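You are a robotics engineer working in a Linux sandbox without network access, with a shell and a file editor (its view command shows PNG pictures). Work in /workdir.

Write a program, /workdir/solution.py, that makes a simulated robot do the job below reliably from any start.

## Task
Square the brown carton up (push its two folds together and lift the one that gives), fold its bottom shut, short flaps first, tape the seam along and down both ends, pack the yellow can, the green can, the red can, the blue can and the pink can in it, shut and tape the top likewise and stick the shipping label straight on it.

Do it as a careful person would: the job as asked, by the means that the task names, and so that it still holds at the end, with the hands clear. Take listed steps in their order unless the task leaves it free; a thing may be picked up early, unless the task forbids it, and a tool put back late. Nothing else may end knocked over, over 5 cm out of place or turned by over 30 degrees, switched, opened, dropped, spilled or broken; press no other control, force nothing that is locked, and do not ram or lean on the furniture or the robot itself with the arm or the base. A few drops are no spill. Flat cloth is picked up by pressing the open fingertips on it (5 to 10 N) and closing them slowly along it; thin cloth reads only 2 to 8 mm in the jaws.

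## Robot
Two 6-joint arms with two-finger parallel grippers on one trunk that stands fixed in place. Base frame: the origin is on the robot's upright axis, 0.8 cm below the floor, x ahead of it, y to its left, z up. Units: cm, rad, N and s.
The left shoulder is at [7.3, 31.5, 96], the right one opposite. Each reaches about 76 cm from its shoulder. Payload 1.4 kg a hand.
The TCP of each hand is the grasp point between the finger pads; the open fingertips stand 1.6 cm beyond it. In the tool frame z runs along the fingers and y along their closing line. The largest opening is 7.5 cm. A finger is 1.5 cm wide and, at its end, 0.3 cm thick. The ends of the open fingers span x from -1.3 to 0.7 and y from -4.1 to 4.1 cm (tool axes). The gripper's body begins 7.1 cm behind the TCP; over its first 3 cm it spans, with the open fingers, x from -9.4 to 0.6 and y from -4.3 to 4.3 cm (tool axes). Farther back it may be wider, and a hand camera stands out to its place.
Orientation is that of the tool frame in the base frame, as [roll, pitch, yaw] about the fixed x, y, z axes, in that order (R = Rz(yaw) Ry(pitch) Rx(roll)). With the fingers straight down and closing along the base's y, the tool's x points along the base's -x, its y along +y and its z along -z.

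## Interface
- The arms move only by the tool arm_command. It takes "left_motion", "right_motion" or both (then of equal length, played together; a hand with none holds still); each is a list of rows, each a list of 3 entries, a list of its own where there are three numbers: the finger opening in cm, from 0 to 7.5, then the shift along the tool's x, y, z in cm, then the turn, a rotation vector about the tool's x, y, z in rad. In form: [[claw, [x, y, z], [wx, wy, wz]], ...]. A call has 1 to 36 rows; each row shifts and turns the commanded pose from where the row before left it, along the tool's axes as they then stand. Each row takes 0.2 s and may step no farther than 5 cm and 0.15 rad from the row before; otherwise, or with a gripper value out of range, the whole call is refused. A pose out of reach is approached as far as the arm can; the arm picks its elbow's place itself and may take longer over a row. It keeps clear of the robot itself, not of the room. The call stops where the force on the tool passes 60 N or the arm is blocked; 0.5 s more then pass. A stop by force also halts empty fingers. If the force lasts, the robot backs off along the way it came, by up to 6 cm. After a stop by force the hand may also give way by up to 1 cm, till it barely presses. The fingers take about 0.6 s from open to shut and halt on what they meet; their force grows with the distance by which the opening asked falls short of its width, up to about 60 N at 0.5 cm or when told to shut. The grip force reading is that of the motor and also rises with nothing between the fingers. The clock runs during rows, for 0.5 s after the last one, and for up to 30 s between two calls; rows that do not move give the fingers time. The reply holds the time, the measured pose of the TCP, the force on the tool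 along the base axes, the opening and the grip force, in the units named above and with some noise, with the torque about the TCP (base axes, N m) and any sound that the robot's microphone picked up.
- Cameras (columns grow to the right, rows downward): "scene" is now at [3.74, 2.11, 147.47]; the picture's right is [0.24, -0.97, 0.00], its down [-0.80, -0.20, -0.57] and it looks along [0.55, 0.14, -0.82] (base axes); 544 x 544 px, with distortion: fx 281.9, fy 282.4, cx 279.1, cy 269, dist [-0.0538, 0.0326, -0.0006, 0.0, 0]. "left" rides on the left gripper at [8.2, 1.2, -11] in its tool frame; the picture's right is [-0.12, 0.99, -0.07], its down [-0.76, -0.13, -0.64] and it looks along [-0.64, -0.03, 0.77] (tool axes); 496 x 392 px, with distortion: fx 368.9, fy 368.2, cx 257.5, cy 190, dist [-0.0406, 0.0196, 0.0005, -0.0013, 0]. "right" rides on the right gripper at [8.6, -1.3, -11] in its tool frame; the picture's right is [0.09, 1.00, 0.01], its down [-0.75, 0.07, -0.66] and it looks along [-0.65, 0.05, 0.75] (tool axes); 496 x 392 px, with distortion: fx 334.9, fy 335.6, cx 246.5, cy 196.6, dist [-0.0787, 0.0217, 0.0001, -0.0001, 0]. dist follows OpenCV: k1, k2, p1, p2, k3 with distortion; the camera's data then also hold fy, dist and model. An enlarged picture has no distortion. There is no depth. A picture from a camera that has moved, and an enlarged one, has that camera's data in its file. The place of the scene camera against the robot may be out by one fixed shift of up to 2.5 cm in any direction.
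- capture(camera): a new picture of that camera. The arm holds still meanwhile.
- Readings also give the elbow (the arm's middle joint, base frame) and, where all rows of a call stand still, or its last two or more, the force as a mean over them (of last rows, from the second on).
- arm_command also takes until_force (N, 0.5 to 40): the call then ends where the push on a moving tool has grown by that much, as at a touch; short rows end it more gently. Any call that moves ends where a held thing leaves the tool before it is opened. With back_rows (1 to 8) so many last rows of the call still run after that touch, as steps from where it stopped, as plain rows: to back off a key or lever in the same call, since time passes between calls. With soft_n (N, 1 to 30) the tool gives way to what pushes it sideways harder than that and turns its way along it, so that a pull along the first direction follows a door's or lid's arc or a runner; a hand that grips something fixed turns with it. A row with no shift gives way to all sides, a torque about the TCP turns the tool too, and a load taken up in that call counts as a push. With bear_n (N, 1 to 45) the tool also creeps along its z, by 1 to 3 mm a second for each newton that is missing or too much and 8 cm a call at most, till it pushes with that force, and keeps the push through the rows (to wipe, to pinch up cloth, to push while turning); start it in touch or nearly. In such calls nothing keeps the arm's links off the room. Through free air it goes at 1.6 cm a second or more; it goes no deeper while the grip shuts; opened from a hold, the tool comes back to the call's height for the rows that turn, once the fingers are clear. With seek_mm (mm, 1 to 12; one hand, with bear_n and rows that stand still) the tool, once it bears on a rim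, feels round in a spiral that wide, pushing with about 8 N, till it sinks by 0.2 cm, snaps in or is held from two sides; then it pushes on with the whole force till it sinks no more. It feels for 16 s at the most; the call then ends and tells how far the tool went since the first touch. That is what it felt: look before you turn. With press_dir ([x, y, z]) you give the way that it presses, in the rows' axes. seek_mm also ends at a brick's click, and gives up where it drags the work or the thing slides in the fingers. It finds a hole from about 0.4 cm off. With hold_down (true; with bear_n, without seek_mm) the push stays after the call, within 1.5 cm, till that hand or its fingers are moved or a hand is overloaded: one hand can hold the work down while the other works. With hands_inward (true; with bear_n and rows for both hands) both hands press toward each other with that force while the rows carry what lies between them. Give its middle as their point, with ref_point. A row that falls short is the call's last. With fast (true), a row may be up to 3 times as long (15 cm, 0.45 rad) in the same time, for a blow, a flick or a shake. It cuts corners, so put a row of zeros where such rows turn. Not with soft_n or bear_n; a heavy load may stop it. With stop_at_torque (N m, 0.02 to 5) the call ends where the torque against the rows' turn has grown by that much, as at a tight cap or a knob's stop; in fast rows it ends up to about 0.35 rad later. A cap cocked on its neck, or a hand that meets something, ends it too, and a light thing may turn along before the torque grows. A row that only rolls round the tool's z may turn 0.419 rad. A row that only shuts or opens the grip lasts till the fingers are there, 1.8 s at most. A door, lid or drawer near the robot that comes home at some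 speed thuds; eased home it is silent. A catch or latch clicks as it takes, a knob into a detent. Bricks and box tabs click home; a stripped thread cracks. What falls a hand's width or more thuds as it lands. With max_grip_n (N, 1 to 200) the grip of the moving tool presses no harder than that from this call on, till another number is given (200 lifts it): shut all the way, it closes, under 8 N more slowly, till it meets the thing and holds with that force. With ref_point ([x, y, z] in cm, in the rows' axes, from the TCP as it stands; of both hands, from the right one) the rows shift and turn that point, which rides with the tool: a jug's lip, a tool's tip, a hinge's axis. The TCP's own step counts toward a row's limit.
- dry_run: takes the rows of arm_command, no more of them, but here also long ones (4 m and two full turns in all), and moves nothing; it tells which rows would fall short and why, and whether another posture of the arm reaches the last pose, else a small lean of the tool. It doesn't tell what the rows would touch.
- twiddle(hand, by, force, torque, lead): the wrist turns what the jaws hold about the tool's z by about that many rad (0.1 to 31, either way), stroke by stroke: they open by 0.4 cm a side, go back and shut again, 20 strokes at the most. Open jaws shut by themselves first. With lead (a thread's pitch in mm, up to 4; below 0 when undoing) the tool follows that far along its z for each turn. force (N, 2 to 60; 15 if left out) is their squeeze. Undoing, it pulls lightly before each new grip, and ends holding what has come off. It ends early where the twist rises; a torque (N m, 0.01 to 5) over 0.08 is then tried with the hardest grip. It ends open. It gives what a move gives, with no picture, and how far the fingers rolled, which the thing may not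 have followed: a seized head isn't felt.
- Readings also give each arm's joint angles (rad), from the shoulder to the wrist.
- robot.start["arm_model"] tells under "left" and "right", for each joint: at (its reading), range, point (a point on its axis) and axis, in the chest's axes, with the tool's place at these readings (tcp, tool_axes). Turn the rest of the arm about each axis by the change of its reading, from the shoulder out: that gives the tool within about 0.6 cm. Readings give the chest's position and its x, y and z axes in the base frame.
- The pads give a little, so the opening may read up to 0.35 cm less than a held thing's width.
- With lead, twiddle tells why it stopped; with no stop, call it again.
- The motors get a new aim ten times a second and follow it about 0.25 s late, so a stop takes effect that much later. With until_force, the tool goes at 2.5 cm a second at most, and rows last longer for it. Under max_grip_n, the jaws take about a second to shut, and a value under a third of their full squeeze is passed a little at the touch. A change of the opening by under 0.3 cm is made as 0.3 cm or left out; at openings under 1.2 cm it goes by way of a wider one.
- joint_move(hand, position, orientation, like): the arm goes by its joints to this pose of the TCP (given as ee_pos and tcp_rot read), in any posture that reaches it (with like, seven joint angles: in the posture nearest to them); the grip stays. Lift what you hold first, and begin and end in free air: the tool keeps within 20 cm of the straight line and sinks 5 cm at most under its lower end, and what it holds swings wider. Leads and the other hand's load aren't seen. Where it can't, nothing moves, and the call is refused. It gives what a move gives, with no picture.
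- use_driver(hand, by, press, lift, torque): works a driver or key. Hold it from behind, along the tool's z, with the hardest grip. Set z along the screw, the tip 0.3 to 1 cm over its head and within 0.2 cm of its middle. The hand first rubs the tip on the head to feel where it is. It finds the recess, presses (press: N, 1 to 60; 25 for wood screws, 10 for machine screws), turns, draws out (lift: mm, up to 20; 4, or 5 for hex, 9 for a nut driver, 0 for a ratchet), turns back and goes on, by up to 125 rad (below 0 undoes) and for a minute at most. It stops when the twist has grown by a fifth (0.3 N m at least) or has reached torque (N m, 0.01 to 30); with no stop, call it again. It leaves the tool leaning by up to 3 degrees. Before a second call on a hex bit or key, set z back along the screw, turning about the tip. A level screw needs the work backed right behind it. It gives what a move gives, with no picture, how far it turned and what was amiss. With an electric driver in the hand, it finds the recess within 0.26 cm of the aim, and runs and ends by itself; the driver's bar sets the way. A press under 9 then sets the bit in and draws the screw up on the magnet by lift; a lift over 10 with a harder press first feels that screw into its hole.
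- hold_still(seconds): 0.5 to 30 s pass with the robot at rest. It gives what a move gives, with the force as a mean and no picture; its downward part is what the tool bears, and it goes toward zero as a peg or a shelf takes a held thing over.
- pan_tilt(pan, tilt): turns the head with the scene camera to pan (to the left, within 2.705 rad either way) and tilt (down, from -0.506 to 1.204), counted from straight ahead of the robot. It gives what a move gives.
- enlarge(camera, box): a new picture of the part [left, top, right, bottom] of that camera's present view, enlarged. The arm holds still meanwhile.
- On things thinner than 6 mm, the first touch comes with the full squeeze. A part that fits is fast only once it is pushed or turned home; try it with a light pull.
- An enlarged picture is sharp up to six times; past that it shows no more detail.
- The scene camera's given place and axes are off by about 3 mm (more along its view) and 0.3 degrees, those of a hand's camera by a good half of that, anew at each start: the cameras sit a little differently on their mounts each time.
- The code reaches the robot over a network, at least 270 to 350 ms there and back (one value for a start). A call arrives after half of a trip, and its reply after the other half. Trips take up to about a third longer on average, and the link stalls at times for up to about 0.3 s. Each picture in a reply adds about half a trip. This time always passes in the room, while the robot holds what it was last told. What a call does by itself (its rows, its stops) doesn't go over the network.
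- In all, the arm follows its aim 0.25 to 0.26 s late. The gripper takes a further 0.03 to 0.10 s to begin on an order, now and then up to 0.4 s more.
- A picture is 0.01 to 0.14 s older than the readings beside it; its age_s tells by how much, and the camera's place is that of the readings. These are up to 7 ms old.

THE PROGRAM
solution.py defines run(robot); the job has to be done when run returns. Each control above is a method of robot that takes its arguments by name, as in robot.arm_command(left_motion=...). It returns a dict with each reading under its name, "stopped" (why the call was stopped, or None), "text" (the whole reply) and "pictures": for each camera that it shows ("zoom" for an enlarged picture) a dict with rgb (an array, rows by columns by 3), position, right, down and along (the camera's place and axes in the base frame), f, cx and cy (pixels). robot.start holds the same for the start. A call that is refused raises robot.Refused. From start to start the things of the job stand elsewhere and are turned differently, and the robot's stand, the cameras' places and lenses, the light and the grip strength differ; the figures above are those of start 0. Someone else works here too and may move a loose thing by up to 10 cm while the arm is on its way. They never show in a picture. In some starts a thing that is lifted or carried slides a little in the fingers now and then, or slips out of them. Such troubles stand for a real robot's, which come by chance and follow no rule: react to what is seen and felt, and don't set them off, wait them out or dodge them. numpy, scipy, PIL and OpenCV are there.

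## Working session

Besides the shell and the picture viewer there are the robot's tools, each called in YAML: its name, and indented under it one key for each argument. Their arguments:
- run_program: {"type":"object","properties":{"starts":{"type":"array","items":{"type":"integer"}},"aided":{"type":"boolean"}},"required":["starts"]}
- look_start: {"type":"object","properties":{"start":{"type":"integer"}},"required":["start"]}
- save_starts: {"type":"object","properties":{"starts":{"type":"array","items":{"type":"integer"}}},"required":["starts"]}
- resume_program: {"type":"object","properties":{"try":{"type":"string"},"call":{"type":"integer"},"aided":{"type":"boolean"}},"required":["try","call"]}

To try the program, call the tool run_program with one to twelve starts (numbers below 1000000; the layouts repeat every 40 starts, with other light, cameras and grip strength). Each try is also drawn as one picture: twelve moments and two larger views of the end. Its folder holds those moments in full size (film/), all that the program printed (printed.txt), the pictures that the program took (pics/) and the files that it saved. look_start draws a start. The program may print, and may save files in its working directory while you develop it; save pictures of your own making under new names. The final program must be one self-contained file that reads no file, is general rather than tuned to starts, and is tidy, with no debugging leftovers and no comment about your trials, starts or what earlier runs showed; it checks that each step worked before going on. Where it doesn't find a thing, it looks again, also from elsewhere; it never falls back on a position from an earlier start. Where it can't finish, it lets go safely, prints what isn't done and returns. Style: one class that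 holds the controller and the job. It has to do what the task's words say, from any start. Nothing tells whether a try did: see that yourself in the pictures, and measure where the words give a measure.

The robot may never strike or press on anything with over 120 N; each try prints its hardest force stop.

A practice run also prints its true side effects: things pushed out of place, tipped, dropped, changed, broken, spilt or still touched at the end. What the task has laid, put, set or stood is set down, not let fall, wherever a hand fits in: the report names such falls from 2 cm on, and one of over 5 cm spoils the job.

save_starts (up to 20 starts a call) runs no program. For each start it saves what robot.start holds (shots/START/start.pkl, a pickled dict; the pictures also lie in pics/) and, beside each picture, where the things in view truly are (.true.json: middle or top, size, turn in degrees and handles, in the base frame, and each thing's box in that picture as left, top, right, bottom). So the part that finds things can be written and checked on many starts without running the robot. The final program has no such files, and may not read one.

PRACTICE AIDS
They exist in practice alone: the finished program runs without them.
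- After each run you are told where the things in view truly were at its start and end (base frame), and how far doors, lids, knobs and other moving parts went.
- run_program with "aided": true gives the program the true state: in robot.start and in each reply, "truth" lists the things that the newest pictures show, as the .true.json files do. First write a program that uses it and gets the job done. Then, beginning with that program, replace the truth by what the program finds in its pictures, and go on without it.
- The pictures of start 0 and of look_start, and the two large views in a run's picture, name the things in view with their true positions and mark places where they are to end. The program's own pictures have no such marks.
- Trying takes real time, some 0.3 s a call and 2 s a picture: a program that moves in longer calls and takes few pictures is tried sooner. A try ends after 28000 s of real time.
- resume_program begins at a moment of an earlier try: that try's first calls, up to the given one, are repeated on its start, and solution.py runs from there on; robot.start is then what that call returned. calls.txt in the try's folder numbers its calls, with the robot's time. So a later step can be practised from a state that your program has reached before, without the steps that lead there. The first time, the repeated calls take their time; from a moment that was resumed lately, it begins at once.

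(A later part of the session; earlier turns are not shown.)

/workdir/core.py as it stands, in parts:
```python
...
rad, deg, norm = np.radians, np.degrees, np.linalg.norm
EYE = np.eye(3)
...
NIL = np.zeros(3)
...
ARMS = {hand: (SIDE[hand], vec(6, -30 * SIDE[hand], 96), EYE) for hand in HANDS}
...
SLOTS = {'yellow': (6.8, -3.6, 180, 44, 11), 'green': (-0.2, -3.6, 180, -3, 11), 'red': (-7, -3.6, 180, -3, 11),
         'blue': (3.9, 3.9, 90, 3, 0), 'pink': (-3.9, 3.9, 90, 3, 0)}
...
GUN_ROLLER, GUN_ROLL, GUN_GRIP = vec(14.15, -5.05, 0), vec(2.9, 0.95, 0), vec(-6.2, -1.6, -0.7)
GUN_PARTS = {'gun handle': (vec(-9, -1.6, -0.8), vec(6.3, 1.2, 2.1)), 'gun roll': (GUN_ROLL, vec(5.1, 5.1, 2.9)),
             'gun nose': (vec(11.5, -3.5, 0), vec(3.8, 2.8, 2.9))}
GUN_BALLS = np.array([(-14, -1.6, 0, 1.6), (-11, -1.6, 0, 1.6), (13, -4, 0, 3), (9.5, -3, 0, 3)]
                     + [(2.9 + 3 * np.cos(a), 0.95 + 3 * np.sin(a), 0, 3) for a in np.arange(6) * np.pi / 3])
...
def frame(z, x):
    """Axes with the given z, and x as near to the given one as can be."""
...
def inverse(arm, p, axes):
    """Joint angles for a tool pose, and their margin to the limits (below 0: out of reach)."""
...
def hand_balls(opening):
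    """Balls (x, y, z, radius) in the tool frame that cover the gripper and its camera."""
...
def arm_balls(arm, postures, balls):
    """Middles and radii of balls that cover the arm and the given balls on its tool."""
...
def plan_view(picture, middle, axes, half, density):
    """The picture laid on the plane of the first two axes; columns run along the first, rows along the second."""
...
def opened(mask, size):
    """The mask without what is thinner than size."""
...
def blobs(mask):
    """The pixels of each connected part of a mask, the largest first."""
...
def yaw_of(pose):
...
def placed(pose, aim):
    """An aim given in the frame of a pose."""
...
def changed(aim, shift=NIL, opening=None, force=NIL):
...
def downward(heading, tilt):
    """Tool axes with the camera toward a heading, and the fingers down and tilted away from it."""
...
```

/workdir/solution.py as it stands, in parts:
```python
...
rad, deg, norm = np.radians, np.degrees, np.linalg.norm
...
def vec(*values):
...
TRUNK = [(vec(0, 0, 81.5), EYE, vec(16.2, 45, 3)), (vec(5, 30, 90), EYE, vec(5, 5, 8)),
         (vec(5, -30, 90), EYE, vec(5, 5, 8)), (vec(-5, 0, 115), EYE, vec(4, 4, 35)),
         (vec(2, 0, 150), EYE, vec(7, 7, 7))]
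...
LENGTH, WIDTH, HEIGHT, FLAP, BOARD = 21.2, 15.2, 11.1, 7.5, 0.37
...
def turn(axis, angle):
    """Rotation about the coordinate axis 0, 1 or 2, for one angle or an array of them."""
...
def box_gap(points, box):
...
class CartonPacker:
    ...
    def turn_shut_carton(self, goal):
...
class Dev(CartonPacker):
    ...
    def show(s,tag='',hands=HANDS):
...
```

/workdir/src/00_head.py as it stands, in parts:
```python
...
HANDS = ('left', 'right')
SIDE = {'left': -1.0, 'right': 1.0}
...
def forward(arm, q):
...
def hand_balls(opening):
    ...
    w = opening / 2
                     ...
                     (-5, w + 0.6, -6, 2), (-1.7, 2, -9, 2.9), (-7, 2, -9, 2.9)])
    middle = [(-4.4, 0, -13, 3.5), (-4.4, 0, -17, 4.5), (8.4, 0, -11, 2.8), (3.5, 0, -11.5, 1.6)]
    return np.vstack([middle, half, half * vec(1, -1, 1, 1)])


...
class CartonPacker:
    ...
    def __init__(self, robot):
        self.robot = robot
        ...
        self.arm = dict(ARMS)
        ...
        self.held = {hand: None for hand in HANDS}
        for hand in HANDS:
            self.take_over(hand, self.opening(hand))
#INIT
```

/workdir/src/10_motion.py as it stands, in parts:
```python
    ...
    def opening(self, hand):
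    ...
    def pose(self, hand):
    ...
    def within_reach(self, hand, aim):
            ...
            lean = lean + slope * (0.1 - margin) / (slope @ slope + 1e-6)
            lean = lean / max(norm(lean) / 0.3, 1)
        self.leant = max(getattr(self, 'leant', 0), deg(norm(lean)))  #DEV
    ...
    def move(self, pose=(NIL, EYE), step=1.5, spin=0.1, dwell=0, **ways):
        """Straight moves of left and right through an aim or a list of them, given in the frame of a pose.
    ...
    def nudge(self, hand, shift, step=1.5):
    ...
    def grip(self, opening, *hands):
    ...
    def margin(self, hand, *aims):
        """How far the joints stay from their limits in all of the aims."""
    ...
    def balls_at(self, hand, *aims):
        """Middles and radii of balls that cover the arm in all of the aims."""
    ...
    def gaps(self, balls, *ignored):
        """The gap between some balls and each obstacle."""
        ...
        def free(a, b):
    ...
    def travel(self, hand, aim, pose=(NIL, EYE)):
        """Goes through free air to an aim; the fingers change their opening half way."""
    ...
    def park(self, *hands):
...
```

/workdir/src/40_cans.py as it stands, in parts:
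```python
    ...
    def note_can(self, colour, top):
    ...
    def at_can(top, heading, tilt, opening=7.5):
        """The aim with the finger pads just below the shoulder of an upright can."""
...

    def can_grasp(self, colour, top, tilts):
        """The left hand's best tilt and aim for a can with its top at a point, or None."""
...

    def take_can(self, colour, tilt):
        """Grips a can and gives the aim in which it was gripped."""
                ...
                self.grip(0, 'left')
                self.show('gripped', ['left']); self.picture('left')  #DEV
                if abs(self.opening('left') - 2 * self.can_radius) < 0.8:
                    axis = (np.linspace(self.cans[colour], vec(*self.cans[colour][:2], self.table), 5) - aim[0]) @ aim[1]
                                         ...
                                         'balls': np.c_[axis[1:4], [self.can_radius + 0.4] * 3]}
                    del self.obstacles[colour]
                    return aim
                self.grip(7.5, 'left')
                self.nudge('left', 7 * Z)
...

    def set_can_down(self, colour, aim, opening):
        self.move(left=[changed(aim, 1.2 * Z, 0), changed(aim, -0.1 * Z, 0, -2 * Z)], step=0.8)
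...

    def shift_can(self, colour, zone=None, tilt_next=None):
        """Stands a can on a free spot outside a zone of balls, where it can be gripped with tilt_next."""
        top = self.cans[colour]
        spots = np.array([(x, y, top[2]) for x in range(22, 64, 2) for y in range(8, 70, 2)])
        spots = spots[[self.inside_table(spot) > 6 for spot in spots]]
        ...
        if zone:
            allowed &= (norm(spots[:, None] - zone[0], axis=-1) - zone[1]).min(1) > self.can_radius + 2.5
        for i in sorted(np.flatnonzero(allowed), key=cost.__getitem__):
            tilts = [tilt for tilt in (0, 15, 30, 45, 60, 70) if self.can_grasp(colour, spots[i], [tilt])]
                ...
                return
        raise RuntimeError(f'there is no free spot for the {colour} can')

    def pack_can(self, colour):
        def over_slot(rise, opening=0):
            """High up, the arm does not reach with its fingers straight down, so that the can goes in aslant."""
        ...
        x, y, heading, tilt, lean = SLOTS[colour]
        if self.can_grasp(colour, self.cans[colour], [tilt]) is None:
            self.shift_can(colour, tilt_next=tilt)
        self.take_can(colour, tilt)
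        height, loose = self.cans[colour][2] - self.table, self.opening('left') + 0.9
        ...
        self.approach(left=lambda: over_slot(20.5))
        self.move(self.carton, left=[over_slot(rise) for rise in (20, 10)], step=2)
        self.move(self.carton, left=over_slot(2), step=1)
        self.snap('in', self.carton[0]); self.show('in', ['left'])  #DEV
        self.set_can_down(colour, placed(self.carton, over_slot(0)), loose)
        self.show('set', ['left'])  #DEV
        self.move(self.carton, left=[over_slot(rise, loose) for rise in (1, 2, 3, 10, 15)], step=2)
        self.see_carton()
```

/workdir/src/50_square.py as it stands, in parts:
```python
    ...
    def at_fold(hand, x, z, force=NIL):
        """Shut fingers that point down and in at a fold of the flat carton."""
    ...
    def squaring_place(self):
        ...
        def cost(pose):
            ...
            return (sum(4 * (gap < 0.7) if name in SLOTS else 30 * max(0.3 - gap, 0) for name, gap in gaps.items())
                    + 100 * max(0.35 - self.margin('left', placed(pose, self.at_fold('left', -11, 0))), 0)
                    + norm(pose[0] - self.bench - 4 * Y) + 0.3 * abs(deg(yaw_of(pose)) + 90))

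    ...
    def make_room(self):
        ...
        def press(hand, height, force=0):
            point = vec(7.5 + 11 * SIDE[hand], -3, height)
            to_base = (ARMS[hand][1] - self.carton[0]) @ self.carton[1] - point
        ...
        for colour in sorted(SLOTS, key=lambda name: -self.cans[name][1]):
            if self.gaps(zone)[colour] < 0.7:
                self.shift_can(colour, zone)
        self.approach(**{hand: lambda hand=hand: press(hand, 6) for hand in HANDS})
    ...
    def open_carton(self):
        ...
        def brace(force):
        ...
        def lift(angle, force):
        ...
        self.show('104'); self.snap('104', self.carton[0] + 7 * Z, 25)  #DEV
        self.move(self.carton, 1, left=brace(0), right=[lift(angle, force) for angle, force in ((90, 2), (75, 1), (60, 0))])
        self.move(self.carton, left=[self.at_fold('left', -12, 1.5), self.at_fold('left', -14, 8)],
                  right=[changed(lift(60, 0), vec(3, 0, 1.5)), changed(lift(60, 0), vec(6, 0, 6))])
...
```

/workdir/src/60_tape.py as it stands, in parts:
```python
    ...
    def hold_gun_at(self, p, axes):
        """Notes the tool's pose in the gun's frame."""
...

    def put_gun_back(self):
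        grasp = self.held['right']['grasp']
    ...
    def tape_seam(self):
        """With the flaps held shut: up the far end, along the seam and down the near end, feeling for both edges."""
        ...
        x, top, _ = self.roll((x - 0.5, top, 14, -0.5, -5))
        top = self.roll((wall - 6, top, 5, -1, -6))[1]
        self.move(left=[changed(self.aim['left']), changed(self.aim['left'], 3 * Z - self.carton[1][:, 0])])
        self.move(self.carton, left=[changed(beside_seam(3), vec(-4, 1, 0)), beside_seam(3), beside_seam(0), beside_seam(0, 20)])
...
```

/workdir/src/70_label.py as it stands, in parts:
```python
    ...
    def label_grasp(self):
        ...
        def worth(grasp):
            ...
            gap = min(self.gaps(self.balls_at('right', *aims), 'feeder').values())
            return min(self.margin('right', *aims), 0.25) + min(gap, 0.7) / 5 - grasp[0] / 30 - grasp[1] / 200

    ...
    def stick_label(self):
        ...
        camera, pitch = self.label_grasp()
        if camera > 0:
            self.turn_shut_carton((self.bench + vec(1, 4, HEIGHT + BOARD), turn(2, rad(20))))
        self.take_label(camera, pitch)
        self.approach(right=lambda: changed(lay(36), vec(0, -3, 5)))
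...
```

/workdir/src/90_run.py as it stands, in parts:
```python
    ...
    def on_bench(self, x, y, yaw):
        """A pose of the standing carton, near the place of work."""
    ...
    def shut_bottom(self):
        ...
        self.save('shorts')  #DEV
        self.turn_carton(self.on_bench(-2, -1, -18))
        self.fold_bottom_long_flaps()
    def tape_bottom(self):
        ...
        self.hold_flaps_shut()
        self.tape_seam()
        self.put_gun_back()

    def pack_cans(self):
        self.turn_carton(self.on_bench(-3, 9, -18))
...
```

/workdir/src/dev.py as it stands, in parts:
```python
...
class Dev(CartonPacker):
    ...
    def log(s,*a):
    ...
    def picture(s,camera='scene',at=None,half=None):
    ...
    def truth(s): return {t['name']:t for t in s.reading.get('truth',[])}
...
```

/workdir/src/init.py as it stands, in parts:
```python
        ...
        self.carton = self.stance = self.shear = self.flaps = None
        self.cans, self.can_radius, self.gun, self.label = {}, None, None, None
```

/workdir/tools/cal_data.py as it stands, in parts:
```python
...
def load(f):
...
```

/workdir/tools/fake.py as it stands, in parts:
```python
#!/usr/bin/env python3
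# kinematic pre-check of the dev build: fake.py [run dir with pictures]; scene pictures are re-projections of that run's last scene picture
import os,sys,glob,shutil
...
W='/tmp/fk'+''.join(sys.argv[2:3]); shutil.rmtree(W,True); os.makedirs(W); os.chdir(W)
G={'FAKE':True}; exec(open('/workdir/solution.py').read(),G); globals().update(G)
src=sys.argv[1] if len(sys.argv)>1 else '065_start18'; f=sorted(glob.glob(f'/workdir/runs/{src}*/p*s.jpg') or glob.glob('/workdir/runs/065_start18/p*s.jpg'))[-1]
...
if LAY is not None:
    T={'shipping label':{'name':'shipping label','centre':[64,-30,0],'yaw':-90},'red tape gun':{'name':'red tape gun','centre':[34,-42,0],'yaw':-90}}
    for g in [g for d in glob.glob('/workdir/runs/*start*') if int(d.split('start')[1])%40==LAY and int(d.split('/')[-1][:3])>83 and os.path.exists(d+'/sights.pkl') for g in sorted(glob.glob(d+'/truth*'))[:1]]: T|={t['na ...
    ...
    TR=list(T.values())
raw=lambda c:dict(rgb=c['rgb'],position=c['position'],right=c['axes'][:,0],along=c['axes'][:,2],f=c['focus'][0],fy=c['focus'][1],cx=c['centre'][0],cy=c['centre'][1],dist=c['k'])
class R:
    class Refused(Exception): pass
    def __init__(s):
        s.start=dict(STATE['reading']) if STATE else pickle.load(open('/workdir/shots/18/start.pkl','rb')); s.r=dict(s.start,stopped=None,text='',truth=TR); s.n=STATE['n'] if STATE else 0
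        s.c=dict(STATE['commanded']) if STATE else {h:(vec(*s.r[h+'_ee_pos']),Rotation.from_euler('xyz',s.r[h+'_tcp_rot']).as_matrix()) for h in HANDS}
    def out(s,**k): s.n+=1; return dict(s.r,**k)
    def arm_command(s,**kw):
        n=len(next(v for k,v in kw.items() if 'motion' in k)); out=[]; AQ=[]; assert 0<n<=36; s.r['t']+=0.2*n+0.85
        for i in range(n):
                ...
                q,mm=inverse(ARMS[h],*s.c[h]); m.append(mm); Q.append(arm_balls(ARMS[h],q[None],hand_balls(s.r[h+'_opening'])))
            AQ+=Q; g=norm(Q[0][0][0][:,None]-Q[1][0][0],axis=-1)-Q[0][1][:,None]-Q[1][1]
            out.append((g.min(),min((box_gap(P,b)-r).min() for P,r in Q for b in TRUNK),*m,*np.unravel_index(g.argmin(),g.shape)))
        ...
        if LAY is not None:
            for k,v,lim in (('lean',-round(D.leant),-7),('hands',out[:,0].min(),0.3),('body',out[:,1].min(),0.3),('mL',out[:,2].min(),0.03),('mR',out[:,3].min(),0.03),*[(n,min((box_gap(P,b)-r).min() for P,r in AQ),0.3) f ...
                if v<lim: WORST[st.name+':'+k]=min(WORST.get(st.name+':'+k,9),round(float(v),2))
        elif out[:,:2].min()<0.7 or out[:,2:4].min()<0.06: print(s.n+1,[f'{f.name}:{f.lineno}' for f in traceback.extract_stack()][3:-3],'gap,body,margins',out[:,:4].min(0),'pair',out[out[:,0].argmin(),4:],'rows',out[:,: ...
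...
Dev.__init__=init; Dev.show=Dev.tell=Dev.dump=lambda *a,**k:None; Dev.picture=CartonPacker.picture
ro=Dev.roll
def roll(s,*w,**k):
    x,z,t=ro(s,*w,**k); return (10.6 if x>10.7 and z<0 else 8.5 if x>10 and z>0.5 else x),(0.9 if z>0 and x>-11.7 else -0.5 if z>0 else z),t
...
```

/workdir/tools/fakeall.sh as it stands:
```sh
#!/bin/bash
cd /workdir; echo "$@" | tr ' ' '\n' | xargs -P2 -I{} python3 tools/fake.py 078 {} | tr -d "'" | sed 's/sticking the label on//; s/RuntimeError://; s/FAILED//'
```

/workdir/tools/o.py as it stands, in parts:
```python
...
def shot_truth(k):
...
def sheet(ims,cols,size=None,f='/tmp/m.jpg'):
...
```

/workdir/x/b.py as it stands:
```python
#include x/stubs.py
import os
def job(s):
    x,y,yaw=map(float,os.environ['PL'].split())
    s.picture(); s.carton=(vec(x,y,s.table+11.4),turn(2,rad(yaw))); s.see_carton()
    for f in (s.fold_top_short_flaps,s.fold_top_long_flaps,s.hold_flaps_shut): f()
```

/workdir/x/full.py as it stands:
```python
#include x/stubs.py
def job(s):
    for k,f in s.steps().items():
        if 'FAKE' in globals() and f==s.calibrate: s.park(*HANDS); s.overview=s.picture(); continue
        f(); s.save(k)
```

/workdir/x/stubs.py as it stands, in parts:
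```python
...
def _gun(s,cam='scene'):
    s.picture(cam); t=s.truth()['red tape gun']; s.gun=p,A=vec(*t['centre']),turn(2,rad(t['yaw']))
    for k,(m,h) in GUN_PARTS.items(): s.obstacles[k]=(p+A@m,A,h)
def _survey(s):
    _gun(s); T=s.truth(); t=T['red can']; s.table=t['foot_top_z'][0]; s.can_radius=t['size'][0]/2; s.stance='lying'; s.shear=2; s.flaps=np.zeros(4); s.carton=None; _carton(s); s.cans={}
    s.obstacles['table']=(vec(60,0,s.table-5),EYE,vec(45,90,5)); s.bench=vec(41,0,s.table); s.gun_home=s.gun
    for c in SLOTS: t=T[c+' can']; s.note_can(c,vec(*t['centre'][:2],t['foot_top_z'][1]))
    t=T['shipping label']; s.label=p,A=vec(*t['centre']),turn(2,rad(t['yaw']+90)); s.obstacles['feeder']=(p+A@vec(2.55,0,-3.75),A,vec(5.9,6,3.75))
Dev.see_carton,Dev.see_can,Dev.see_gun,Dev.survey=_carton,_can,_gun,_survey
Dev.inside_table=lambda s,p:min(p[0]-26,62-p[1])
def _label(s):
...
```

```bash
cd /workdir && python3 - <<'E'
def sub(f,*pairs):
    f='/workdir/'+f; t=open(f).read()
    for a,b in zip(pairs[::2],pairs[1::2]):
        assert a in t,(f,a); t=t.replace(a,b)
    open(f,'w').write(t)
open('/workdir/tools/ed.py','w').write('''def sub(f,*pairs):
    f='/workdir/'+(f if '/' in f else 'src/'+f); t=open(f).read()
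    for a,b in zip(pairs[::2],pairs[1::2]):
        assert a in t,(f,a); t=t.replace(a,b)
    open(f,'w').write(t)
def method(f,name,new):
    import re
    f='/workdir/src/'+f; t=open(f).read(); m=re.search(r'(    @staticmethod\\n)?    def '+name+r'\\(.*?(?=\\n    (def |@|# ---)|\\Z)',t,re.S)
    open(f,'w').write(t[:m.start()]+new.strip('\\n')+('\\n' if new else '')+t[m.end()+(not new):])
''')
sub('src/40_cans.py',"        self.show('set', ['left'])  #DEV\n","        del self.obstacles[colour]\n        self.show('set', ['left'])  #DEV\n")
sub('src/70_label.py',"        if camera > 0:\n            self.turn_shut_carton((self.bench + vec(1, 4, HEIGHT + BOARD), turn(2, rad(20))))\n","        self.turn_shut_carton(self.on_bench(1, 4, 20))\n"," - grasp[0] / 30","")
sub('src/90_run.py',"self.on_bench(-2, -1, -18)","self.on_bench(-0.5, -1, -18)")
sub('tools/fake.py',"                if v<lim: WORST","""                if v<lim and st.name in os.environ.get('V','').split(): print('  ',st.name,open('/workdir/solution.py').readlines()[st.lineno-1].strip()[:60],k,round(float(v),2),out[out[:,0].argmin(),4:] if k=='hands' else [(i%2,i//2,int(g.argmin())) for i,(P,r) in enumerate(AQ) for g in [np.min([box_gap(P,b) for b in ([D.obstacles[k]] if k in D.obstacles else TRUNK)],0)-r] if g.min()<v+1e-6][:1],n)
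                if v<lim: WORST""")
E
python3 tools/b.py x/full.py; V="open_carton fold_bottom_long_flaps tape_seam stick_label" tools/fakeall.sh 18 | cut -c1-200;  V="take_gun" tools/fakeall.sh 16| cut -c1-200; V="open_carton stand_carton_up" tools/fakeall.sh 20| cut -c1-200; grep place /tmp/fk20/log.txt /tmp/fk18/log.txt
```

```text
   open_carton self.move(self.carton, **{hand: self.at_fold(hand, outside[h red 0.18 [(0, 5, 1)] 6
   open_carton self.move(self.carton, **{hand: self.at_fold(hand, outside[h feeder -1.49 [(1, 5, 1)] 6
   open_carton self.move(self.carton, 0.5, left=[self.at_fold(left, x, le feeder 0.22 [(1, 0, 1)] 4
   fold_bottom_long_flaps self.move(self.carton, 0.8, right=[fork(right, a, 6.3, f,  hands -0.47 [17. 11.] 17
   tape_seam self.move(left=[changed(self.aim[left]), changed(self.aim[ hands -0.07 [ 1. 13.] 12
   tape_seam self.move(left=[changed(self.aim[left]), changed(self.aim[ hands -0.3 [ 1. 13.] 12
18 {open_carton:red: 0.18, open_carton:feeder: -1.49, fold_bottom_long_flaps:hands: -0.47, tape_seam:hands: -0.3} []  t 748.0
   take_gun self.travel(right, changed(grasp, 9 * Z), self.gun) lean -17.0 [] 21
   take_gun self.move(self.gun, 2, right=[changed(grasp, 5 * Z), grasp]) lean -17.0 [] 9
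   take_gun self.nudge(right, 13 * Z) lean -17.0 [] 12
   take_gun self.nudge(right, 13 * Z) mR 0.03 [] 12
   take_gun self.travel(right, changed(grasp, 9 * Z), self.gun) lean -17.0 [] 14
   take_gun self.move(self.gun, 2, right=[changed(grasp, 5 * Z), grasp]) lean -17.0 [] 9
   take_gun self.nudge(right, 13 * Z) lean -17.0 [] 12
   take_gun self.nudge(right, 13 * Z) mR 0.03 [] 12
16 {open_carton:gun handle: -0.27, open_carton:gun roll: 0.08, stand_carton_up:body: 0.24, fold_bottom_long_flaps:hands: -0.47, take_gun:lean: -17.0, take_gun:mR: 0.03, tape_seam:hands: -0.3, put_gun_
   open_carton self.approach(**{hand: lambda hand=hand: self.at_fold(hand,  yellow 0.12 [(0, 15, 17)] 16
   open_carton self.approach(**{hand: lambda hand=hand: self.at_fold(hand,  yellow 0.12 [(0, 0, 17)] 8
   open_carton self.move(self.carton, **{hand: self.at_fold(hand, outside[h gun handle -0.29 [(1, 5, 21)] 6
   open_carton self.move(self.carton, **{hand: self.at_fold(hand, outside[h red 0.11 [(0, 5, 8)] 6
   open_carton self.move(self.carton, **{hand: self.at_fold(hand, outside[h feeder 0.06 [(1, 5, 22)] 6
   open_carton self.move(self.carton, **{hand: self.at_fold(hand, outside[h yellow -0.18 [(0, 3, 17)] 6
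   open_carton self.move(self.carton, 0.5, left=[self.at_fold(left, x, le feeder -0.05 [(1, 0, 22)] 4
   open_carton self.move(self.carton, 0.5, left=[self.at_fold(left, x, le yellow 0.26 [(0, 0, 17)] 4
   open_carton self.move(self.carton, left=brace(squeeze), right=lift(2, sq blue -1.07 [(0, 5, 22)] 12
   open_carton self.move(self.carton, left=brace(squeeze), right=lift(2, sq yellow -2.16 [(0, 10, 15)] 12
   open_carton self.move(self.carton, 0.4, left=[brace(squeeze), brace(0.6  blue -1.34 [(0, 10, 22)] 11
   open_carton self.move(self.carton, 0.4, left=[brace(squeeze), brace(0.6  yellow -2.16 [(0, 0, 15)] 11
   open_carton self.move(self.carton, 1, left=[brace(force * np.cos(rad(ang blue -1.37 [(0, 0, 22)] 27
   open_carton self.move(self.carton, 1, left=[brace(force * np.cos(rad(ang yellow -1.01 [(0, 0, 12)] 27
   open_carton self.move(self.carton, 1, left=brace(0), right=[lift(angle,  yellow 0.07 [(0, 0, 17)] 12
   stand_carton_up self.approach(right=lambda: changed(pinch(0, 120, 0.5, 4), - body -2.68 [(1, 20, 1)] 21
   stand_carton_up self.move(self.carton, 2, right=[changed(pinch(0, 120, -0.8, body -0.73 [(1, 0, 1)] 4
20 {make_room:yellow: -0.57, open_carton:yellow: -2.16, open_carton:gun handle: -0.29, open_carton:red: 0.11, open_carton:feeder: -0.05, open_carton:blue: -1.37, stand_carton_up:body: -2.68, fold_bott
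/tmp/fk20/log.txt:[4] place [42.  18.  73.4] -97.0 {'gun handle': 0.9, 'yellow': -3.0, 'green': -4.7, 'blue': -1.2, 'feeder': 0.3}
/tmp/fk18/log.txt:[4] place [40.   2.  73.4] -83.0 {'feeder': 0.2}
```

```bash
cd /workdir && cat > /tmp/t.py <<'E'
import sys; sys.path.insert(0,"/workdir/tools"); from o import *
for k in range(40):
    T=shot_truth(k); g=T.get('red tape gun')
    if not g: continue
    G=vec(*g['centre']),turn(2,rad(g['yaw'])); grasp = (GUN_GRIP, frame(vec(0.28, 0, -0.96), X), 5.5, NIL)
    r=[inverse(ARMS['right'],*placed(G,changed(grasp,h*Z))[:2]) for h in (0,9,13)]
    if min(m for q,m in r)<0.15: print(k,g['centre'],g['yaw'],[round(float(m),2) for q,m in r],r[0][0])
far=[(round(np.hypot(t['centre'][0]-6,t['centre'][1]-30)),k,n[0],*np.round(t['centre'][:2]).astype(int).tolist()) for k in range(40) for n,t in shot_truth(k).items() if n.endswith(' can')]
print(sorted(far)[::-1][:14],sorted(far)[:5])
E
python3 /tmp/t.py
```

```text
0 [47.3, -33.6, 77.7] -20.0 [-0.74, -0.74, -0.74] [ 0.    0.38  2.47  0.03  1.67 -2.8 ]
3 [46.1, -28.9, 77.0] -121.0 [0.3, 0.04, -0.13] [ 0.31  1.18  0.95  1.23  1.76 -0.7 ]
7 [48.3, -24.7, 76.1] -114.0 [0.11, -0.15, -0.28] [ 0.4   1.34  0.66  1.35  1.76 -0.73]
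13 [51.1, -30.4, 76.9] -101.0 [0.39, 0.16, 0.01] [ 0.31  1.14  1.02  1.12  1.82 -1.05]
16 [49.7, -25.0, 77.7] -112.0 [0.03, -0.23, -0.3] [ 0.39  1.4   0.47  1.47  1.77 -0.78]
[(74, 27, 'p', 69, -8), (71, 25, 'r', 77, 32), (71, 2, 'p', 48, -28), (69, 28, 'b', 67, -3), (69, 26, 'y', 64, -8), (69, 15, 'r', 69, 0), (69, 2, 'b', 59, -13), (67, 30, 'y', 69, 7), (66, 27, 'b', 67, 4), (65, 30, 'r', 70, 40), (65, 11, 'b', 61, -6), (65, 4, 'p', 65, 2), (65, 0, 'y', 71, 23), (64, 37, 'p', 68, 48)] [(16, 1, 'p', 21, 28), (18, 8, 'g', 24, 32), (19, 14, 'b', 22, 40), (19, 32, 'r', 24, 23), (20, 22, 'p', 24, 38)]
```

```bash
cd /workdir && cat > /tmp/e.py <<'E'
import sys; sys.path.insert(0,'/workdir/tools'); from ed import *
sub('10_motion.py','norm(lean) / 0.3','norm(lean) / 0.4')
sub('90_run.py',"self.on_bench(-0.5, -1, -18)","self.on_bench(-0.5, -1, -16)","""        self.tape_seam()
        self.put_gun_back()

    def pack""","""        self.tape_seam()
        self.put_gun_down(self.gun)

    def pack""","        self.put_gun_back()\n","""        self.put_gun_down(self.gun)
        if self.gun_home is not None:
            self.grip_gun(-1)
            self.put_gun_down(self.gun_home)
""")
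sub('init.py',"self.gun, self.label = {}, None, None, None","self.gun, self.gun_home, self.label = {}, None, None, None, None")
sub('x/stubs.py',"; s.gun_home=s.gun","")
method('60_tape.py','take_gun','''
    @staticmethod
    def gun_grasp(way):
        """The aim (gun frame) at the handle: 1 is the grasp for taping, -1 has the hand the other way round."""
        return GUN_GRIP + (way - 1) * 0.7 * X, frame(vec(0.4 - 0.11 * way, 0, -1), way * X), 5.5, NIL

    def take_gun(self):
        """Takes it for taping; if it points the wrong way for that, it is laid aside first."""
        def cost(pose):
            balls = pose[0] + GUN_BALLS[:, :3] @ pose[1].T, GUN_BALLS[:, 3]
            room = min(*self.gaps(balls, 'table', *GUN_PARTS).values(), *[self.inside_table(p) - 2 for p in balls[0]])
            return (norm(pose[0] - self.gun[0]) + pose[0][1] + 30 * max(3 - room, 0)
                    + 300 * max(0.25 - self.margin('right', placed(pose, self.gun_grasp(1))), 0))

        if self.margin('right', placed(self.gun, self.gun_grasp(1))) < -0.15:
            self.grip_gun(-1)
            self.gun_home = self.gun_home or self.gun
            self.put_gun_down(min(((vec(x, y, self.gun[0][2]), turn(2, rad(yaw))) for x in range(28, 50, 3)
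                                   for y in range(-46, -29, 3) for yaw in (-80, -95)), key=cost))
        self.grip_gun(1)

    def grip_gun(self, way):
        grasp = self.gun_grasp(way)
        for _ in range(4):
            before = self.gun
            self.travel('right', changed(grasp, 9 * Z), self.gun)
            self.see_gun('right')
            if norm(self.gun[0] - before[0]) < 1.5:
                self.move(self.gun, 2, right=[changed(grasp, 5 * Z), grasp])
                self.grip(0, 'right')
                if 1.5 < self.opening('right') < 3:
                    self.hold_gun_at(*grasp[:2])
                    for part in GUN_PARTS:
                        del self.obstacles[part]
                    self.nudge('right', 12 * Z)
                    return
                self.grip(5.5, 'right')
                self.nudge('right', 9 * Z)
        raise RuntimeError('the tape gun could not be gripped')
''')
method('60_tape.py','put_gun_back','''
    def put_gun_down(self, pose):
        grasp, self.gun = self.held['right']['grasp'], pose
        self.travel('right', changed(grasp, 11 * Z), pose)
        self.move(pose, right=changed(grasp, 1.5 * Z))
        self.move(pose, 0.5, right=changed(grasp, 0.3 * Z))
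        self.held['right'] = None
        self.move(pose, right=grasp, dwell=2)
        self.grip(5, 'right')
        self.nudge('right', 9 * Z)
        self.see_gun('right')
''')
sub('60_tape.py',"3 * Z - self.carton[1][:, 0])","self.carton[1] @ vec(-2, 2, 2.5))")
sub('40_cans.py',"""            allowed &= (norm(spots[:, None] - zone[0], axis=-1) - zone[1]).min(1) > self.can_radius + 2.5
""","""            for depth in (0, 4, 8):
                allowed &= (norm(spots[:, None] - depth * Z - zone[0], axis=-1) - zone[1]).min(1) > self.can_radius + 2.5
""","for y in range(8, 70, 2)","for y in range(22, 70, 2)")
sub('50_square.py',"""            if self.gaps(zone)[colour] < 0.7:
""","""            if self.gaps(zone)[colour] < 0.7 or self.cans[colour][1] < 20:
""")
sub('50_square.py',"""        self.move(self.carton, 1, left=brace(0), right=[lift(angle, force) for angle, force in ((90, 2), (75, 1), (60, 0))])
""","""        self.carton = (self.carton[0] + self.carton[1][:, 0] * max(self.carton[0][1] - 5, 0), self.carton[1])
        self.move(self.carton, 1, left=changed(brace(0), 0.4 * Z, force=4 * X), right=lift(100, 5))
        self.move(self.carton, 1, left=brace(0), right=[lift(angle, force) for angle, force in ((90, 2), (75, 1), (60, 0))])
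""")
sub('tools/fake.py',"AQ+=Q; g=","g=","out=[]; AQ=[]; assert","out=[]; AQ=s.AQ; s.AQ=[]; assert","    class Refused(Exception): pass\n","    class Refused(Exception): pass\n    AQ=[]\n","ro=Dev.roll\n","""le=Dev.lead
def lead(s,h,a):
    r=le(s,h,a); s.robot.AQ.append(arm_balls(s.arm[h],s.posture[h][None],hand_balls(a[2]))); return r
Dev.lead=lead
ro=Dev.roll
""","for P,r in AQ),0.3)","for P,r in AQ) if AQ else 9,-0.1)","('hands',out[:,0].min(),0.3)","('hands',out[:,0].min(),-0.6 if 'bottom_long' in st.name else 0.2)","-round(D.leant),-7)","-round(D.leant),-22 if 'gun' in st.name else -9)")
E
python3 /tmp/e.py; python3 tools/b.py x/full.py; tools/fakeall.sh 0 20 28 16 | cut -c1-250
```

```text
0 {} [[99]   the right arm does not reach] folding its bottom shut t 174.55
20 {tape_seam:hands: -0.3} []  t 820.85
28 {tape_seam:hands: -0.3} []  t 811.95
16 {grip_gun:lean: -23.0, grip_gun:mR: 0.03, tape_seam:hands: -0.3, put_gun_down:lean: -23.0} []  t 833.75
```

```bash
cd /workdir && cat > /tmp/e.py <<'E'
import sys; sys.path.insert(0,'/workdir/tools'); from ed import *
sub('60_tape.py',"(wall - 6, top, 5, -1, -6)","(wall - 5.5, top, 3, -1, -6)")
sub('x/stubs.py',"t=s.truth()['red tape gun']; s.gun=p,A=vec(*t['centre']),turn(2,rad(t['yaw']))","t=s.truth().get('red tape gun'); s.gun=p,A=s.gun if not t or 'FAKE' in globals() and s.gun else (vec(*t['centre']),turn(2,rad(t['yaw'])))")
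E
python3 /tmp/e.py; python3 tools/b.py x/full.py; tools/fakeall.sh $(seq 0 39) | cut -c1-200 | grep -v "{} \[\]"
```

```text
0 {} ["[407]  KeyError: foot_top_z"] taping the top t 722.85
2 {} [[40]   there is no free spot for the pink can] finding the things t 4.5
3 {grip_gun:mR: 0.03} []  t 781.7
7 {grip_gun:lean: -23.0, grip_gun:mR: 0.03, put_gun_down:lean: -23.0} ["[391]  KeyError: foot_top_z"] taping the top t 696.55
8 {} ["[383]  KeyError: foot_top_z"] taping the top t 670.65
9 {open_carton:feeder: -0.51} []  t 798.3
10 {make_room:body: -1.29} ["[391]  KeyError: foot_top_z"] taping the top t 698.55
11 {make_room:body: -1.53} []  t 829.5
12 {} ["[356]  KeyError: foot_top_z"] taping the top t 640.2
14 {open_carton:lean: -23.0} []  t 795.85
16 {grip_gun:lean: -23.0, grip_gun:mR: 0.03, put_gun_down:lean: -23.0} []  t 834.95
18 {open_carton:feeder: -0.63} []  t 771.25
22 {make_room:body: -0.55} []  t 801.7
23 {fold_top_long_flaps:hands: 0.18} ["[374]  KeyError: foot_top_z"] taping the top t 667.3
24 {} ["[383]  KeyError: foot_top_z"] taping the top t 677.85
26 {open_carton:pink: -0.27} []  t 836.25
25 {} [[191]   there is no free spot for the red can] red t 384.1
27 {} [[41]   there is no free spot for the pink can] finding the things t 4.5
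29 {} ["[401]  KeyError: foot_top_z"] taping the top t 705.55
32 {open_carton:feeder: -0.72} []  t 758.15
38 {open_carton:feeder: -0.13, fold_top_long_flaps:hands: 0.17} []  t 791.5
39 {} ["[382]  KeyError: foot_top_z"] taping the top t 675.8
```

```bash
cd /workdir && cat > /tmp/e.py <<'E'
import sys,re; sys.path.insert(0,'/workdir/tools'); from ed import *
sub('00_head.py',"(8.4, 0, -11, 2.8)","(8.6, 0, -11.7, 2.5)")
sub('tools/fake.py',"'centre':[64,-30,0],'yaw':-90}","'centre':[64,-30,0],'yaw':-90,'foot_top_z':0}")
sub('50_square.py',"point = vec(7.5 + 11 * SIDE[hand], -3, height)","point = vec(7.5 + 11 * SIDE[hand], np.clip(36 - self.carton[0][0], -3, 7), height)",
"""                    + 100 * max(0.35 - self.margin('left', placed(pose, self.at_fold('left', -11, 0))), 0)
""","""                    + 100 * max(0.35 - self.margin('left', placed(pose, self.at_fold('left', -11, 0))), 0)
""")
method('40_cans.py','can_grasp','''
    def can_grasp(self, hand, colour, top, tilts, lift=12):
        """The best tilt and aim for a can with its top at a point, or None."""
        choice = []
        for tilt in tilts:
            for heading in rad(np.arange(0, 360, 10)):
                aim = self.at_can(top, heading, tilt)
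                margin = self.margin(hand, aim, changed(aim, lift * Z))
                if margin > 0.1:
                    gap = min(self.gaps(self.balls_at(hand, aim), colour).values())
                    choice += [(min(gap, 1.5) + 3 * min(margin, 0.5) - abs(tilt - 15) / 40, tilt, aim)] * int(gap > -0.3)
        return max(choice, key=lambda entry: entry[0])[1:] if choice else None
''')
method('40_cans.py','take_can','''
    def take_can(self, hand, colour, tilt):
        """Grips a can and gives the aim in which it was gripped."""
        for _ in range(4):
            top = self.cans[colour]
            grasp = self.can_grasp(hand, colour, top, [tilt]) or self.can_grasp(hand, colour, top, [tilt], 0)
            if grasp is None:
                raise RuntimeError(f'the {colour} can is out of reach')
            self.travel(hand, changed(grasp[1], 7 * Z))
            self.see_can(colour, hand)
            if norm(self.cans[colour] - top) < 1.5:
                aim = changed(grasp[1], self.cans[colour] - top)
                self.move(**{hand: [changed(aim, 4 * Z), aim]})
                self.grip(0, hand)
                self.show('gripped', [hand])  #DEV
                if abs(self.opening(hand) - 2 * self.can_radius) < 0.8:
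                    axis = (np.linspace(self.cans[colour], vec(*self.cans[colour][:2], self.table), 5) - aim[0]) @ aim[1]
                    self.held[hand] = {'tip': axis[4], 'top': axis[0], 'weight': 2, 'middle': axis[2],
                                       'balls': np.c_[axis[1:4], [self.can_radius + 0.4] * 3]}
                    del self.obstacles[colour]
                    return aim
                self.grip(7.5, hand)
                self.nudge(hand, 7 * Z)
        raise RuntimeError(f'the {colour} can could not be gripped')
''')
method('40_cans.py','set_can_down','''
    def set_can_down(self, hand, colour, aim, opening):
        self.move(step=0.8, **{hand: [changed(aim, 1.2 * Z, 0), changed(aim, -0.1 * Z, 0, -2 * Z)]})
        self.note_can(colour, aim[0] + aim[1] @ self.held[hand]['top'])
        self.held[hand] = None
        self.move(dwell=3, **{hand: changed(aim, opening=opening)})
''')
t=open('/workdir/src/40_cans.py').read()
a=t.index("        for i in sorted(np.flatnonzero(allowed)"); b=t.index("        raise RuntimeError(f'there is no free spot")
t=t[:a]+'''        for hand in HANDS:
            tilts = [tilt for tilt in (0, 15, 30, 45, 55, 63) if self.can_grasp(hand, colour, top, [tilt], 3)]
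            for i in sorted(np.flatnonzero(allowed), key=cost.__getitem__):
                grasp = self.can_grasp(hand, colour, top, [tilt for tilt in tilts if self.can_grasp(hand, colour, spots[i], [tilt], 3)], 3)
                if grasp and self.can_grasp('left', colour, spots[i], [SLOTS[colour][3]]):
                    return self.carry_can(hand, colour, grasp[0], spots[i], free[i])
'''+t[b:]
t=t.replace('''    def pack_can(''','''    def carry_can(self, hand, colour, tilt, spot, way_free):
        """Takes a can to a spot, just above the table where the way is free."""
        top = self.cans[colour]
        start, end = self.take_can(hand, colour, tilt), self.can_grasp(hand, colour, spot, [tilt], 3)[1]
        postures = np.linspace(*(inverse(self.arm[hand], *aim[:2])[0] for aim in (start, end)), 9)
        way = [(start[0] + (end[0] - start[0]) * k / 8 + 1.8 * Z, downward(yaw_of(forward(self.arm[hand], q)), tilt), 0, NIL)
               for k, q in enumerate(postures)]
        if way_free and norm(self.cans[colour] - top) < 1 and self.margin(hand, *way) > 0.05 \\
                and min(self.gaps(self.balls_at(hand, start, *way)).values()) > -0.3:
            self.move(step=2.5, **{hand: way})
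        else:
            self.nudge(hand, 11 * Z)
            self.travel(hand, changed(end, 11 * Z, 0))
        self.set_can_down(hand, colour, end, 7.5)
        self.nudge(hand, 7 * Z)
        if hand == 'right':
            self.park(hand)

    def pack_can(''')
t=t.replace("def shift_can(self, colour, zone=None, tilt_next=None)","def shift_can(self, colour, zone=None)").replace("where it can be gripped with tilt_next","where it can be gripped for packing")
t=t.replace("""        if self.can_grasp(colour, self.cans[colour], [tilt]) is None:
            self.shift_can(colour, tilt_next=tilt)
        self.take_can(colour, tilt)""","""        if self.can_grasp('left', colour, self.cans[colour], [tilt]) is None:
            self.shift_can(colour)
        self.take_can('left', colour, tilt)""").replace("self.set_can_down(colour, placed","self.set_can_down('left', colour, placed")
t=t.replace("        self.move(self.carton, left=[over_slot(rise) for rise in (20, 10)]","        self.picture('left')  #DEV\n        self.move(self.carton, left=[over_slot(rise) for rise in (20, 10)]")
open('/workdir/src/40_cans.py','w').write(t)
E
python3 /tmp/e.py; python3 tools/b.py x/full.py; V=open_carton tools/fakeall.sh 14 | cut -c1-150;  tools/fakeall.sh $(seq 0 39) | cut -c1-200 | grep -v "{} \[\]"
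```

```text
   open_carton self.move(self.carton, left=[self.at_fold(left, -12, 1.5), lean -23.0 [] 10
14 {open_carton:lean: -23.0} []  t 761.4
2 {} [[29]   there is no free spot for the blue can] finding the things t 4.5
3 {grip_gun:mR: 0.03} []  t 767.0
7 {grip_gun:lean: -23.0, grip_gun:mR: 0.03, put_gun_down:lean: -23.0} []  t 816.4
9 {open_carton:feeder: -0.51} []  t 788.95
14 {open_carton:lean: -23.0} []  t 761.4
16 {} [[20]   there is no free spot for the green can] finding the things t 4.5
17 {} [[21]   there is no free spot for the pink can] finding the things t 4.5
18 {open_carton:feeder: -0.63} []  t 769.65
20 {} [[12]   there is no free spot for the blue can] finding the things t 4.5
23 {fold_top_long_flaps:hands: 0.18} []  t 788.55
27 {} [[37]   there is no free spot for the pink can] finding the things t 4.5
26 {open_carton:pink: -0.27} []  t 808.6
32 {open_carton:feeder: -0.72} []  t 759.35
38 {open_carton:feeder: -0.13, fold_top_long_flaps:hands: 0.17} []  t 781.2
```

```bash
cd /workdir && cat > /tmp/e.py <<'E'
import sys,re; sys.path.insert(0,'/workdir/tools'); from ed import *
sub('40_cans.py',"        for hand in HANDS:\n            tilts","        for hand, for_good in product(HANDS, (True, False)):\n            tilts","if grasp and self.can_grasp('left', colour, spots[i], [SLOTS[colour][3]]):","if grasp and (self.can_grasp('left', colour, spots[i], [SLOTS[colour][3]]) if for_good else zone):")
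E
python3 /tmp/e.py; python3 tools/b.py x/full.py; tools/fakeall.sh 2 16 17 20 27 | cut -c1-200
```

```text
2 {} [[37]   there is no free spot for the pink can] finding the things t 4.5
16 {grip_gun:lean: -23.0, grip_gun:mR: 0.03, put_gun_down:lean: -23.0} []  t 843.2
17 {} []  t 821.1
27 {} [[37]   there is no free spot for the pink can] finding the things t 4.5
20 {} []  t 823.05
```

```bash
cd /workdir && cat > /tmp/t.py <<'E'
import sys; sys.path.insert(0,"/workdir/tools"); from o import *
ims=[]
def outline(c,z,white):
    view=plan_view(c,vec(55,0,z),EYE,(40,85),2).astype(np.float32)
    shade=np.log(cv2.GaussianBlur(view,(0,0),1)+10)
    change=cv2.morphologyEx(shade,cv2.MORPH_GRADIENT,np.ones((3,3))).max(2)
    off=shade-np.log(white+10)
    plain=opened((change<0.1)&(np.ptp(off,axis=2)<0.12)&(off.mean(2)>-0.45),5)
    parts=[b/2+vec(15,-85) for b in blobs(plain)]
    parts=[b for b in parts if (abs(b-vec(52,0))<vec(14,40)).all(1).sum()>20]
    return cv2.convexHull(np.vstack(parts).astype(np.float32)),plain
for k in range(40):
    s=pickle.load(open(f'/workdir/shots/{k}/start.pkl','rb')); raw=s['pictures']['scene']; T=shot_truth(k)
    c={'rgb':np.asarray(raw['rgb'],np.uint8),'position':vec(*raw['position']),'axes':frame(vec(*raw['along']),vec(*raw['right'])),'focus':vec(raw['f'],raw.get('fy',raw['f'])),'centre':vec(raw['cx'],raw['cy']),'k':raw.get('dist',(0,0))}
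    z=[t['foot_top_z'][0] for n,t in T.items() if n.endswith(' can')][0]
    white=np.median(plan_view(c, vec(50, 10, 74), EYE, (20, 45), 1).reshape(-1, 3), axis=0)
    h,pl=outline(c,z,white)
    v=plan_view(c,vec(50,0,z),np.c_[-Y,-X,Z],(80,42),1.2)[...,::-1].copy()
    cv2.polylines(v,[np.c_[(80-h[:,0,1])*1.2,(92-h[:,0,0])*1.2].astype(np.int32)],True,(255,0,0),1)
    cv2.putText(v,str(k),(2,12),0,.45,(0,255,255)); ims.append(v)
sheet(ims,7)
E
rm -f /tmp/m.jpg; python3 /tmp/t.py
```

```text
Traceback (most recent call last):
  File "/tmp/t.py", line 17, in <module>
    h,pl=outline(c,z,white)
         ~~~~~~~^^^^^^^^^^^
  File "/tmp/t.py", line 11, in outline
    return cv2.convexHull(np.vstack(parts).astype(np.float32)),plain
                          ~~~~~~~~~^^^^^^^
ValueError: need at least one array to concatenate
```

View /tmp/m.jpg

```text
The path /tmp/m.jpg does not exist. Please provide a valid path.
```

```bash
cd /workdir && python3 - <<'E'
t=open('/tmp/t.py').read()
t=t.replace("white=np.median(plan_view(c, vec(50, 10, 74), EYE, (20, 45), 1).reshape(-1, 3), axis=0)","w=plan_view(c, vec(50, 25, 74), EYE, (20, 20), 1).reshape(-1, 3); white=np.median(w[w.min(1)>90],axis=0)")
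open('/tmp/t.py','w').write(t)
E
rm -f /tmp/m.jpg; python3 /tmp/t.py
```

```text
(no output)
```

View /tmp/m.jpg

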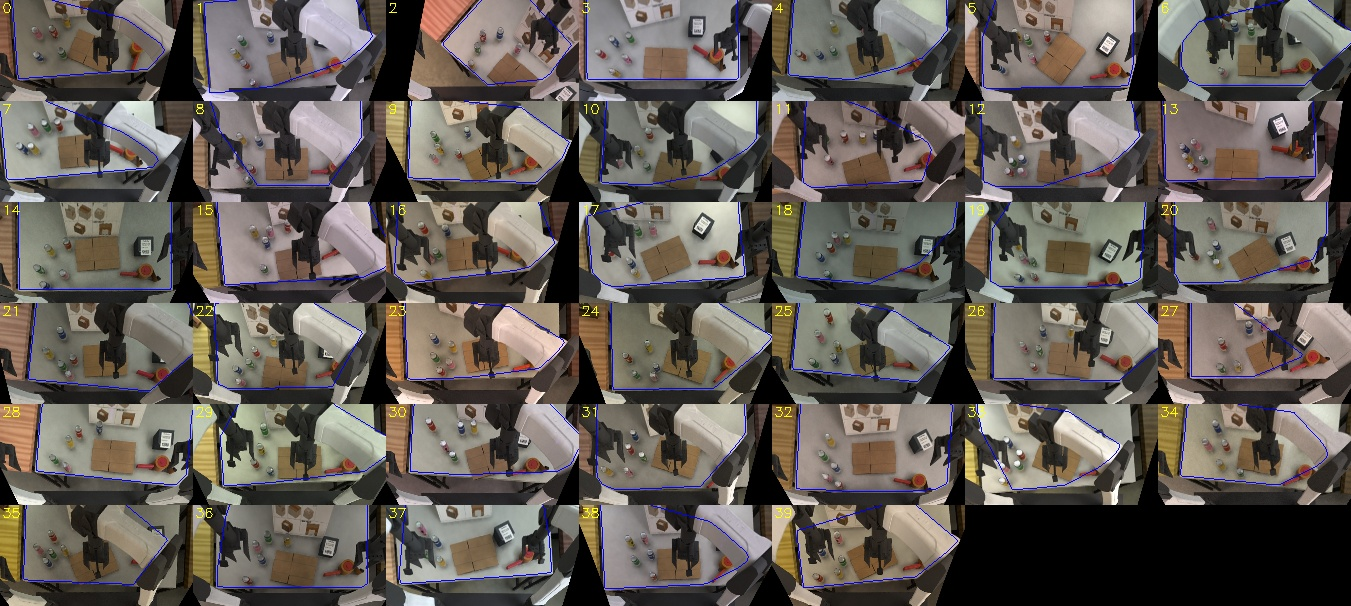

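```bash
cd /workdir && cat > src/30_eyes.py <<'E'

    # ------------------------------------------------------------------ finding things

    def find_table_outline(self):
        """The hull of the plain, table-coloured parts of the overview; the place of work keeps off its edge."""
        view = plan_view(self.overview, vec(55, 0, self.table), EYE, (40, 85), 2).astype(np.float32)
        shade = np.log((cv2.GaussianBlur(view, (0, 0), 1) + 10) / (self.white + 10))
        change = cv2.morphologyEx(shade, cv2.MORPH_GRADIENT, np.ones((3, 3))).max(2)
        plain = opened((change < 0.1) & (np.ptp(shade, axis=2) < 0.12) & (shade.mean(2) > -0.45), 5)
        parts = [pixels / 2 + vec(15, -85) for pixels in blobs(plain)]
        parts = [part for part in parts if (abs(part - vec(52, 0)) < vec(14, 40)).all(1).sum() > 20]
        self.table_outline = cv2.convexHull(np.vstack(parts).astype(np.float32))
        self.bench = vec(41 + np.clip(11 - self.inside_table((41, 3)), 0, 2.5), 0, self.table)

    def inside_table(self, point):
        return cv2.pointPolygonTest(self.table_outline, (float(point[0]), float(point[1])), True)
E
cat > /tmp/e.py <<'E'
import sys,re; sys.path.insert(0,'/workdir/tools'); from ed import *
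sub('x/stubs.py',"Dev.inside_table=lambda","if 'FAKE' in globals(): Dev.inside_table=lambda","Dev.see_carton,Dev.see_can","""    if 'FAKE' in globals(): s.bench[0]+=float(__import__('os').environ.get('BX',0)); return
    s.find_table_outline(); s.log('bench',s.bench,s.inside_table((41,3)))
    for c in SLOTS: s.picture(at=s.cans[c]-4*Z,half=9)
    s.picture(at=s.gun[0],half=21); s.picture(at=s.label[0],half=16)
Dev.see_carton,Dev.see_can""")
E
python3 /tmp/e.py; python3 tools/b.py x/full.py; BX=2.5 tools/fakeall.sh 16 7 | cut -c1-400
```

```text
7 {open_carton:gun handle: -1.22, grip_gun:lean: -23.0, grip_gun:mR: 0.03, hold_flaps_shut:hands: -0.89, put_gun_down:lean: -23.0, turn_carton_over:gun roll: -0.66} []  t 816.0
16 {fold_bottom_long_flaps:hands: -0.67, grip_gun:lean: -23.0, grip_gun:mR: 0.03, hold_flaps_shut:hands: -0.15, put_gun_down:lean: -23.0} []  t 811.6
```

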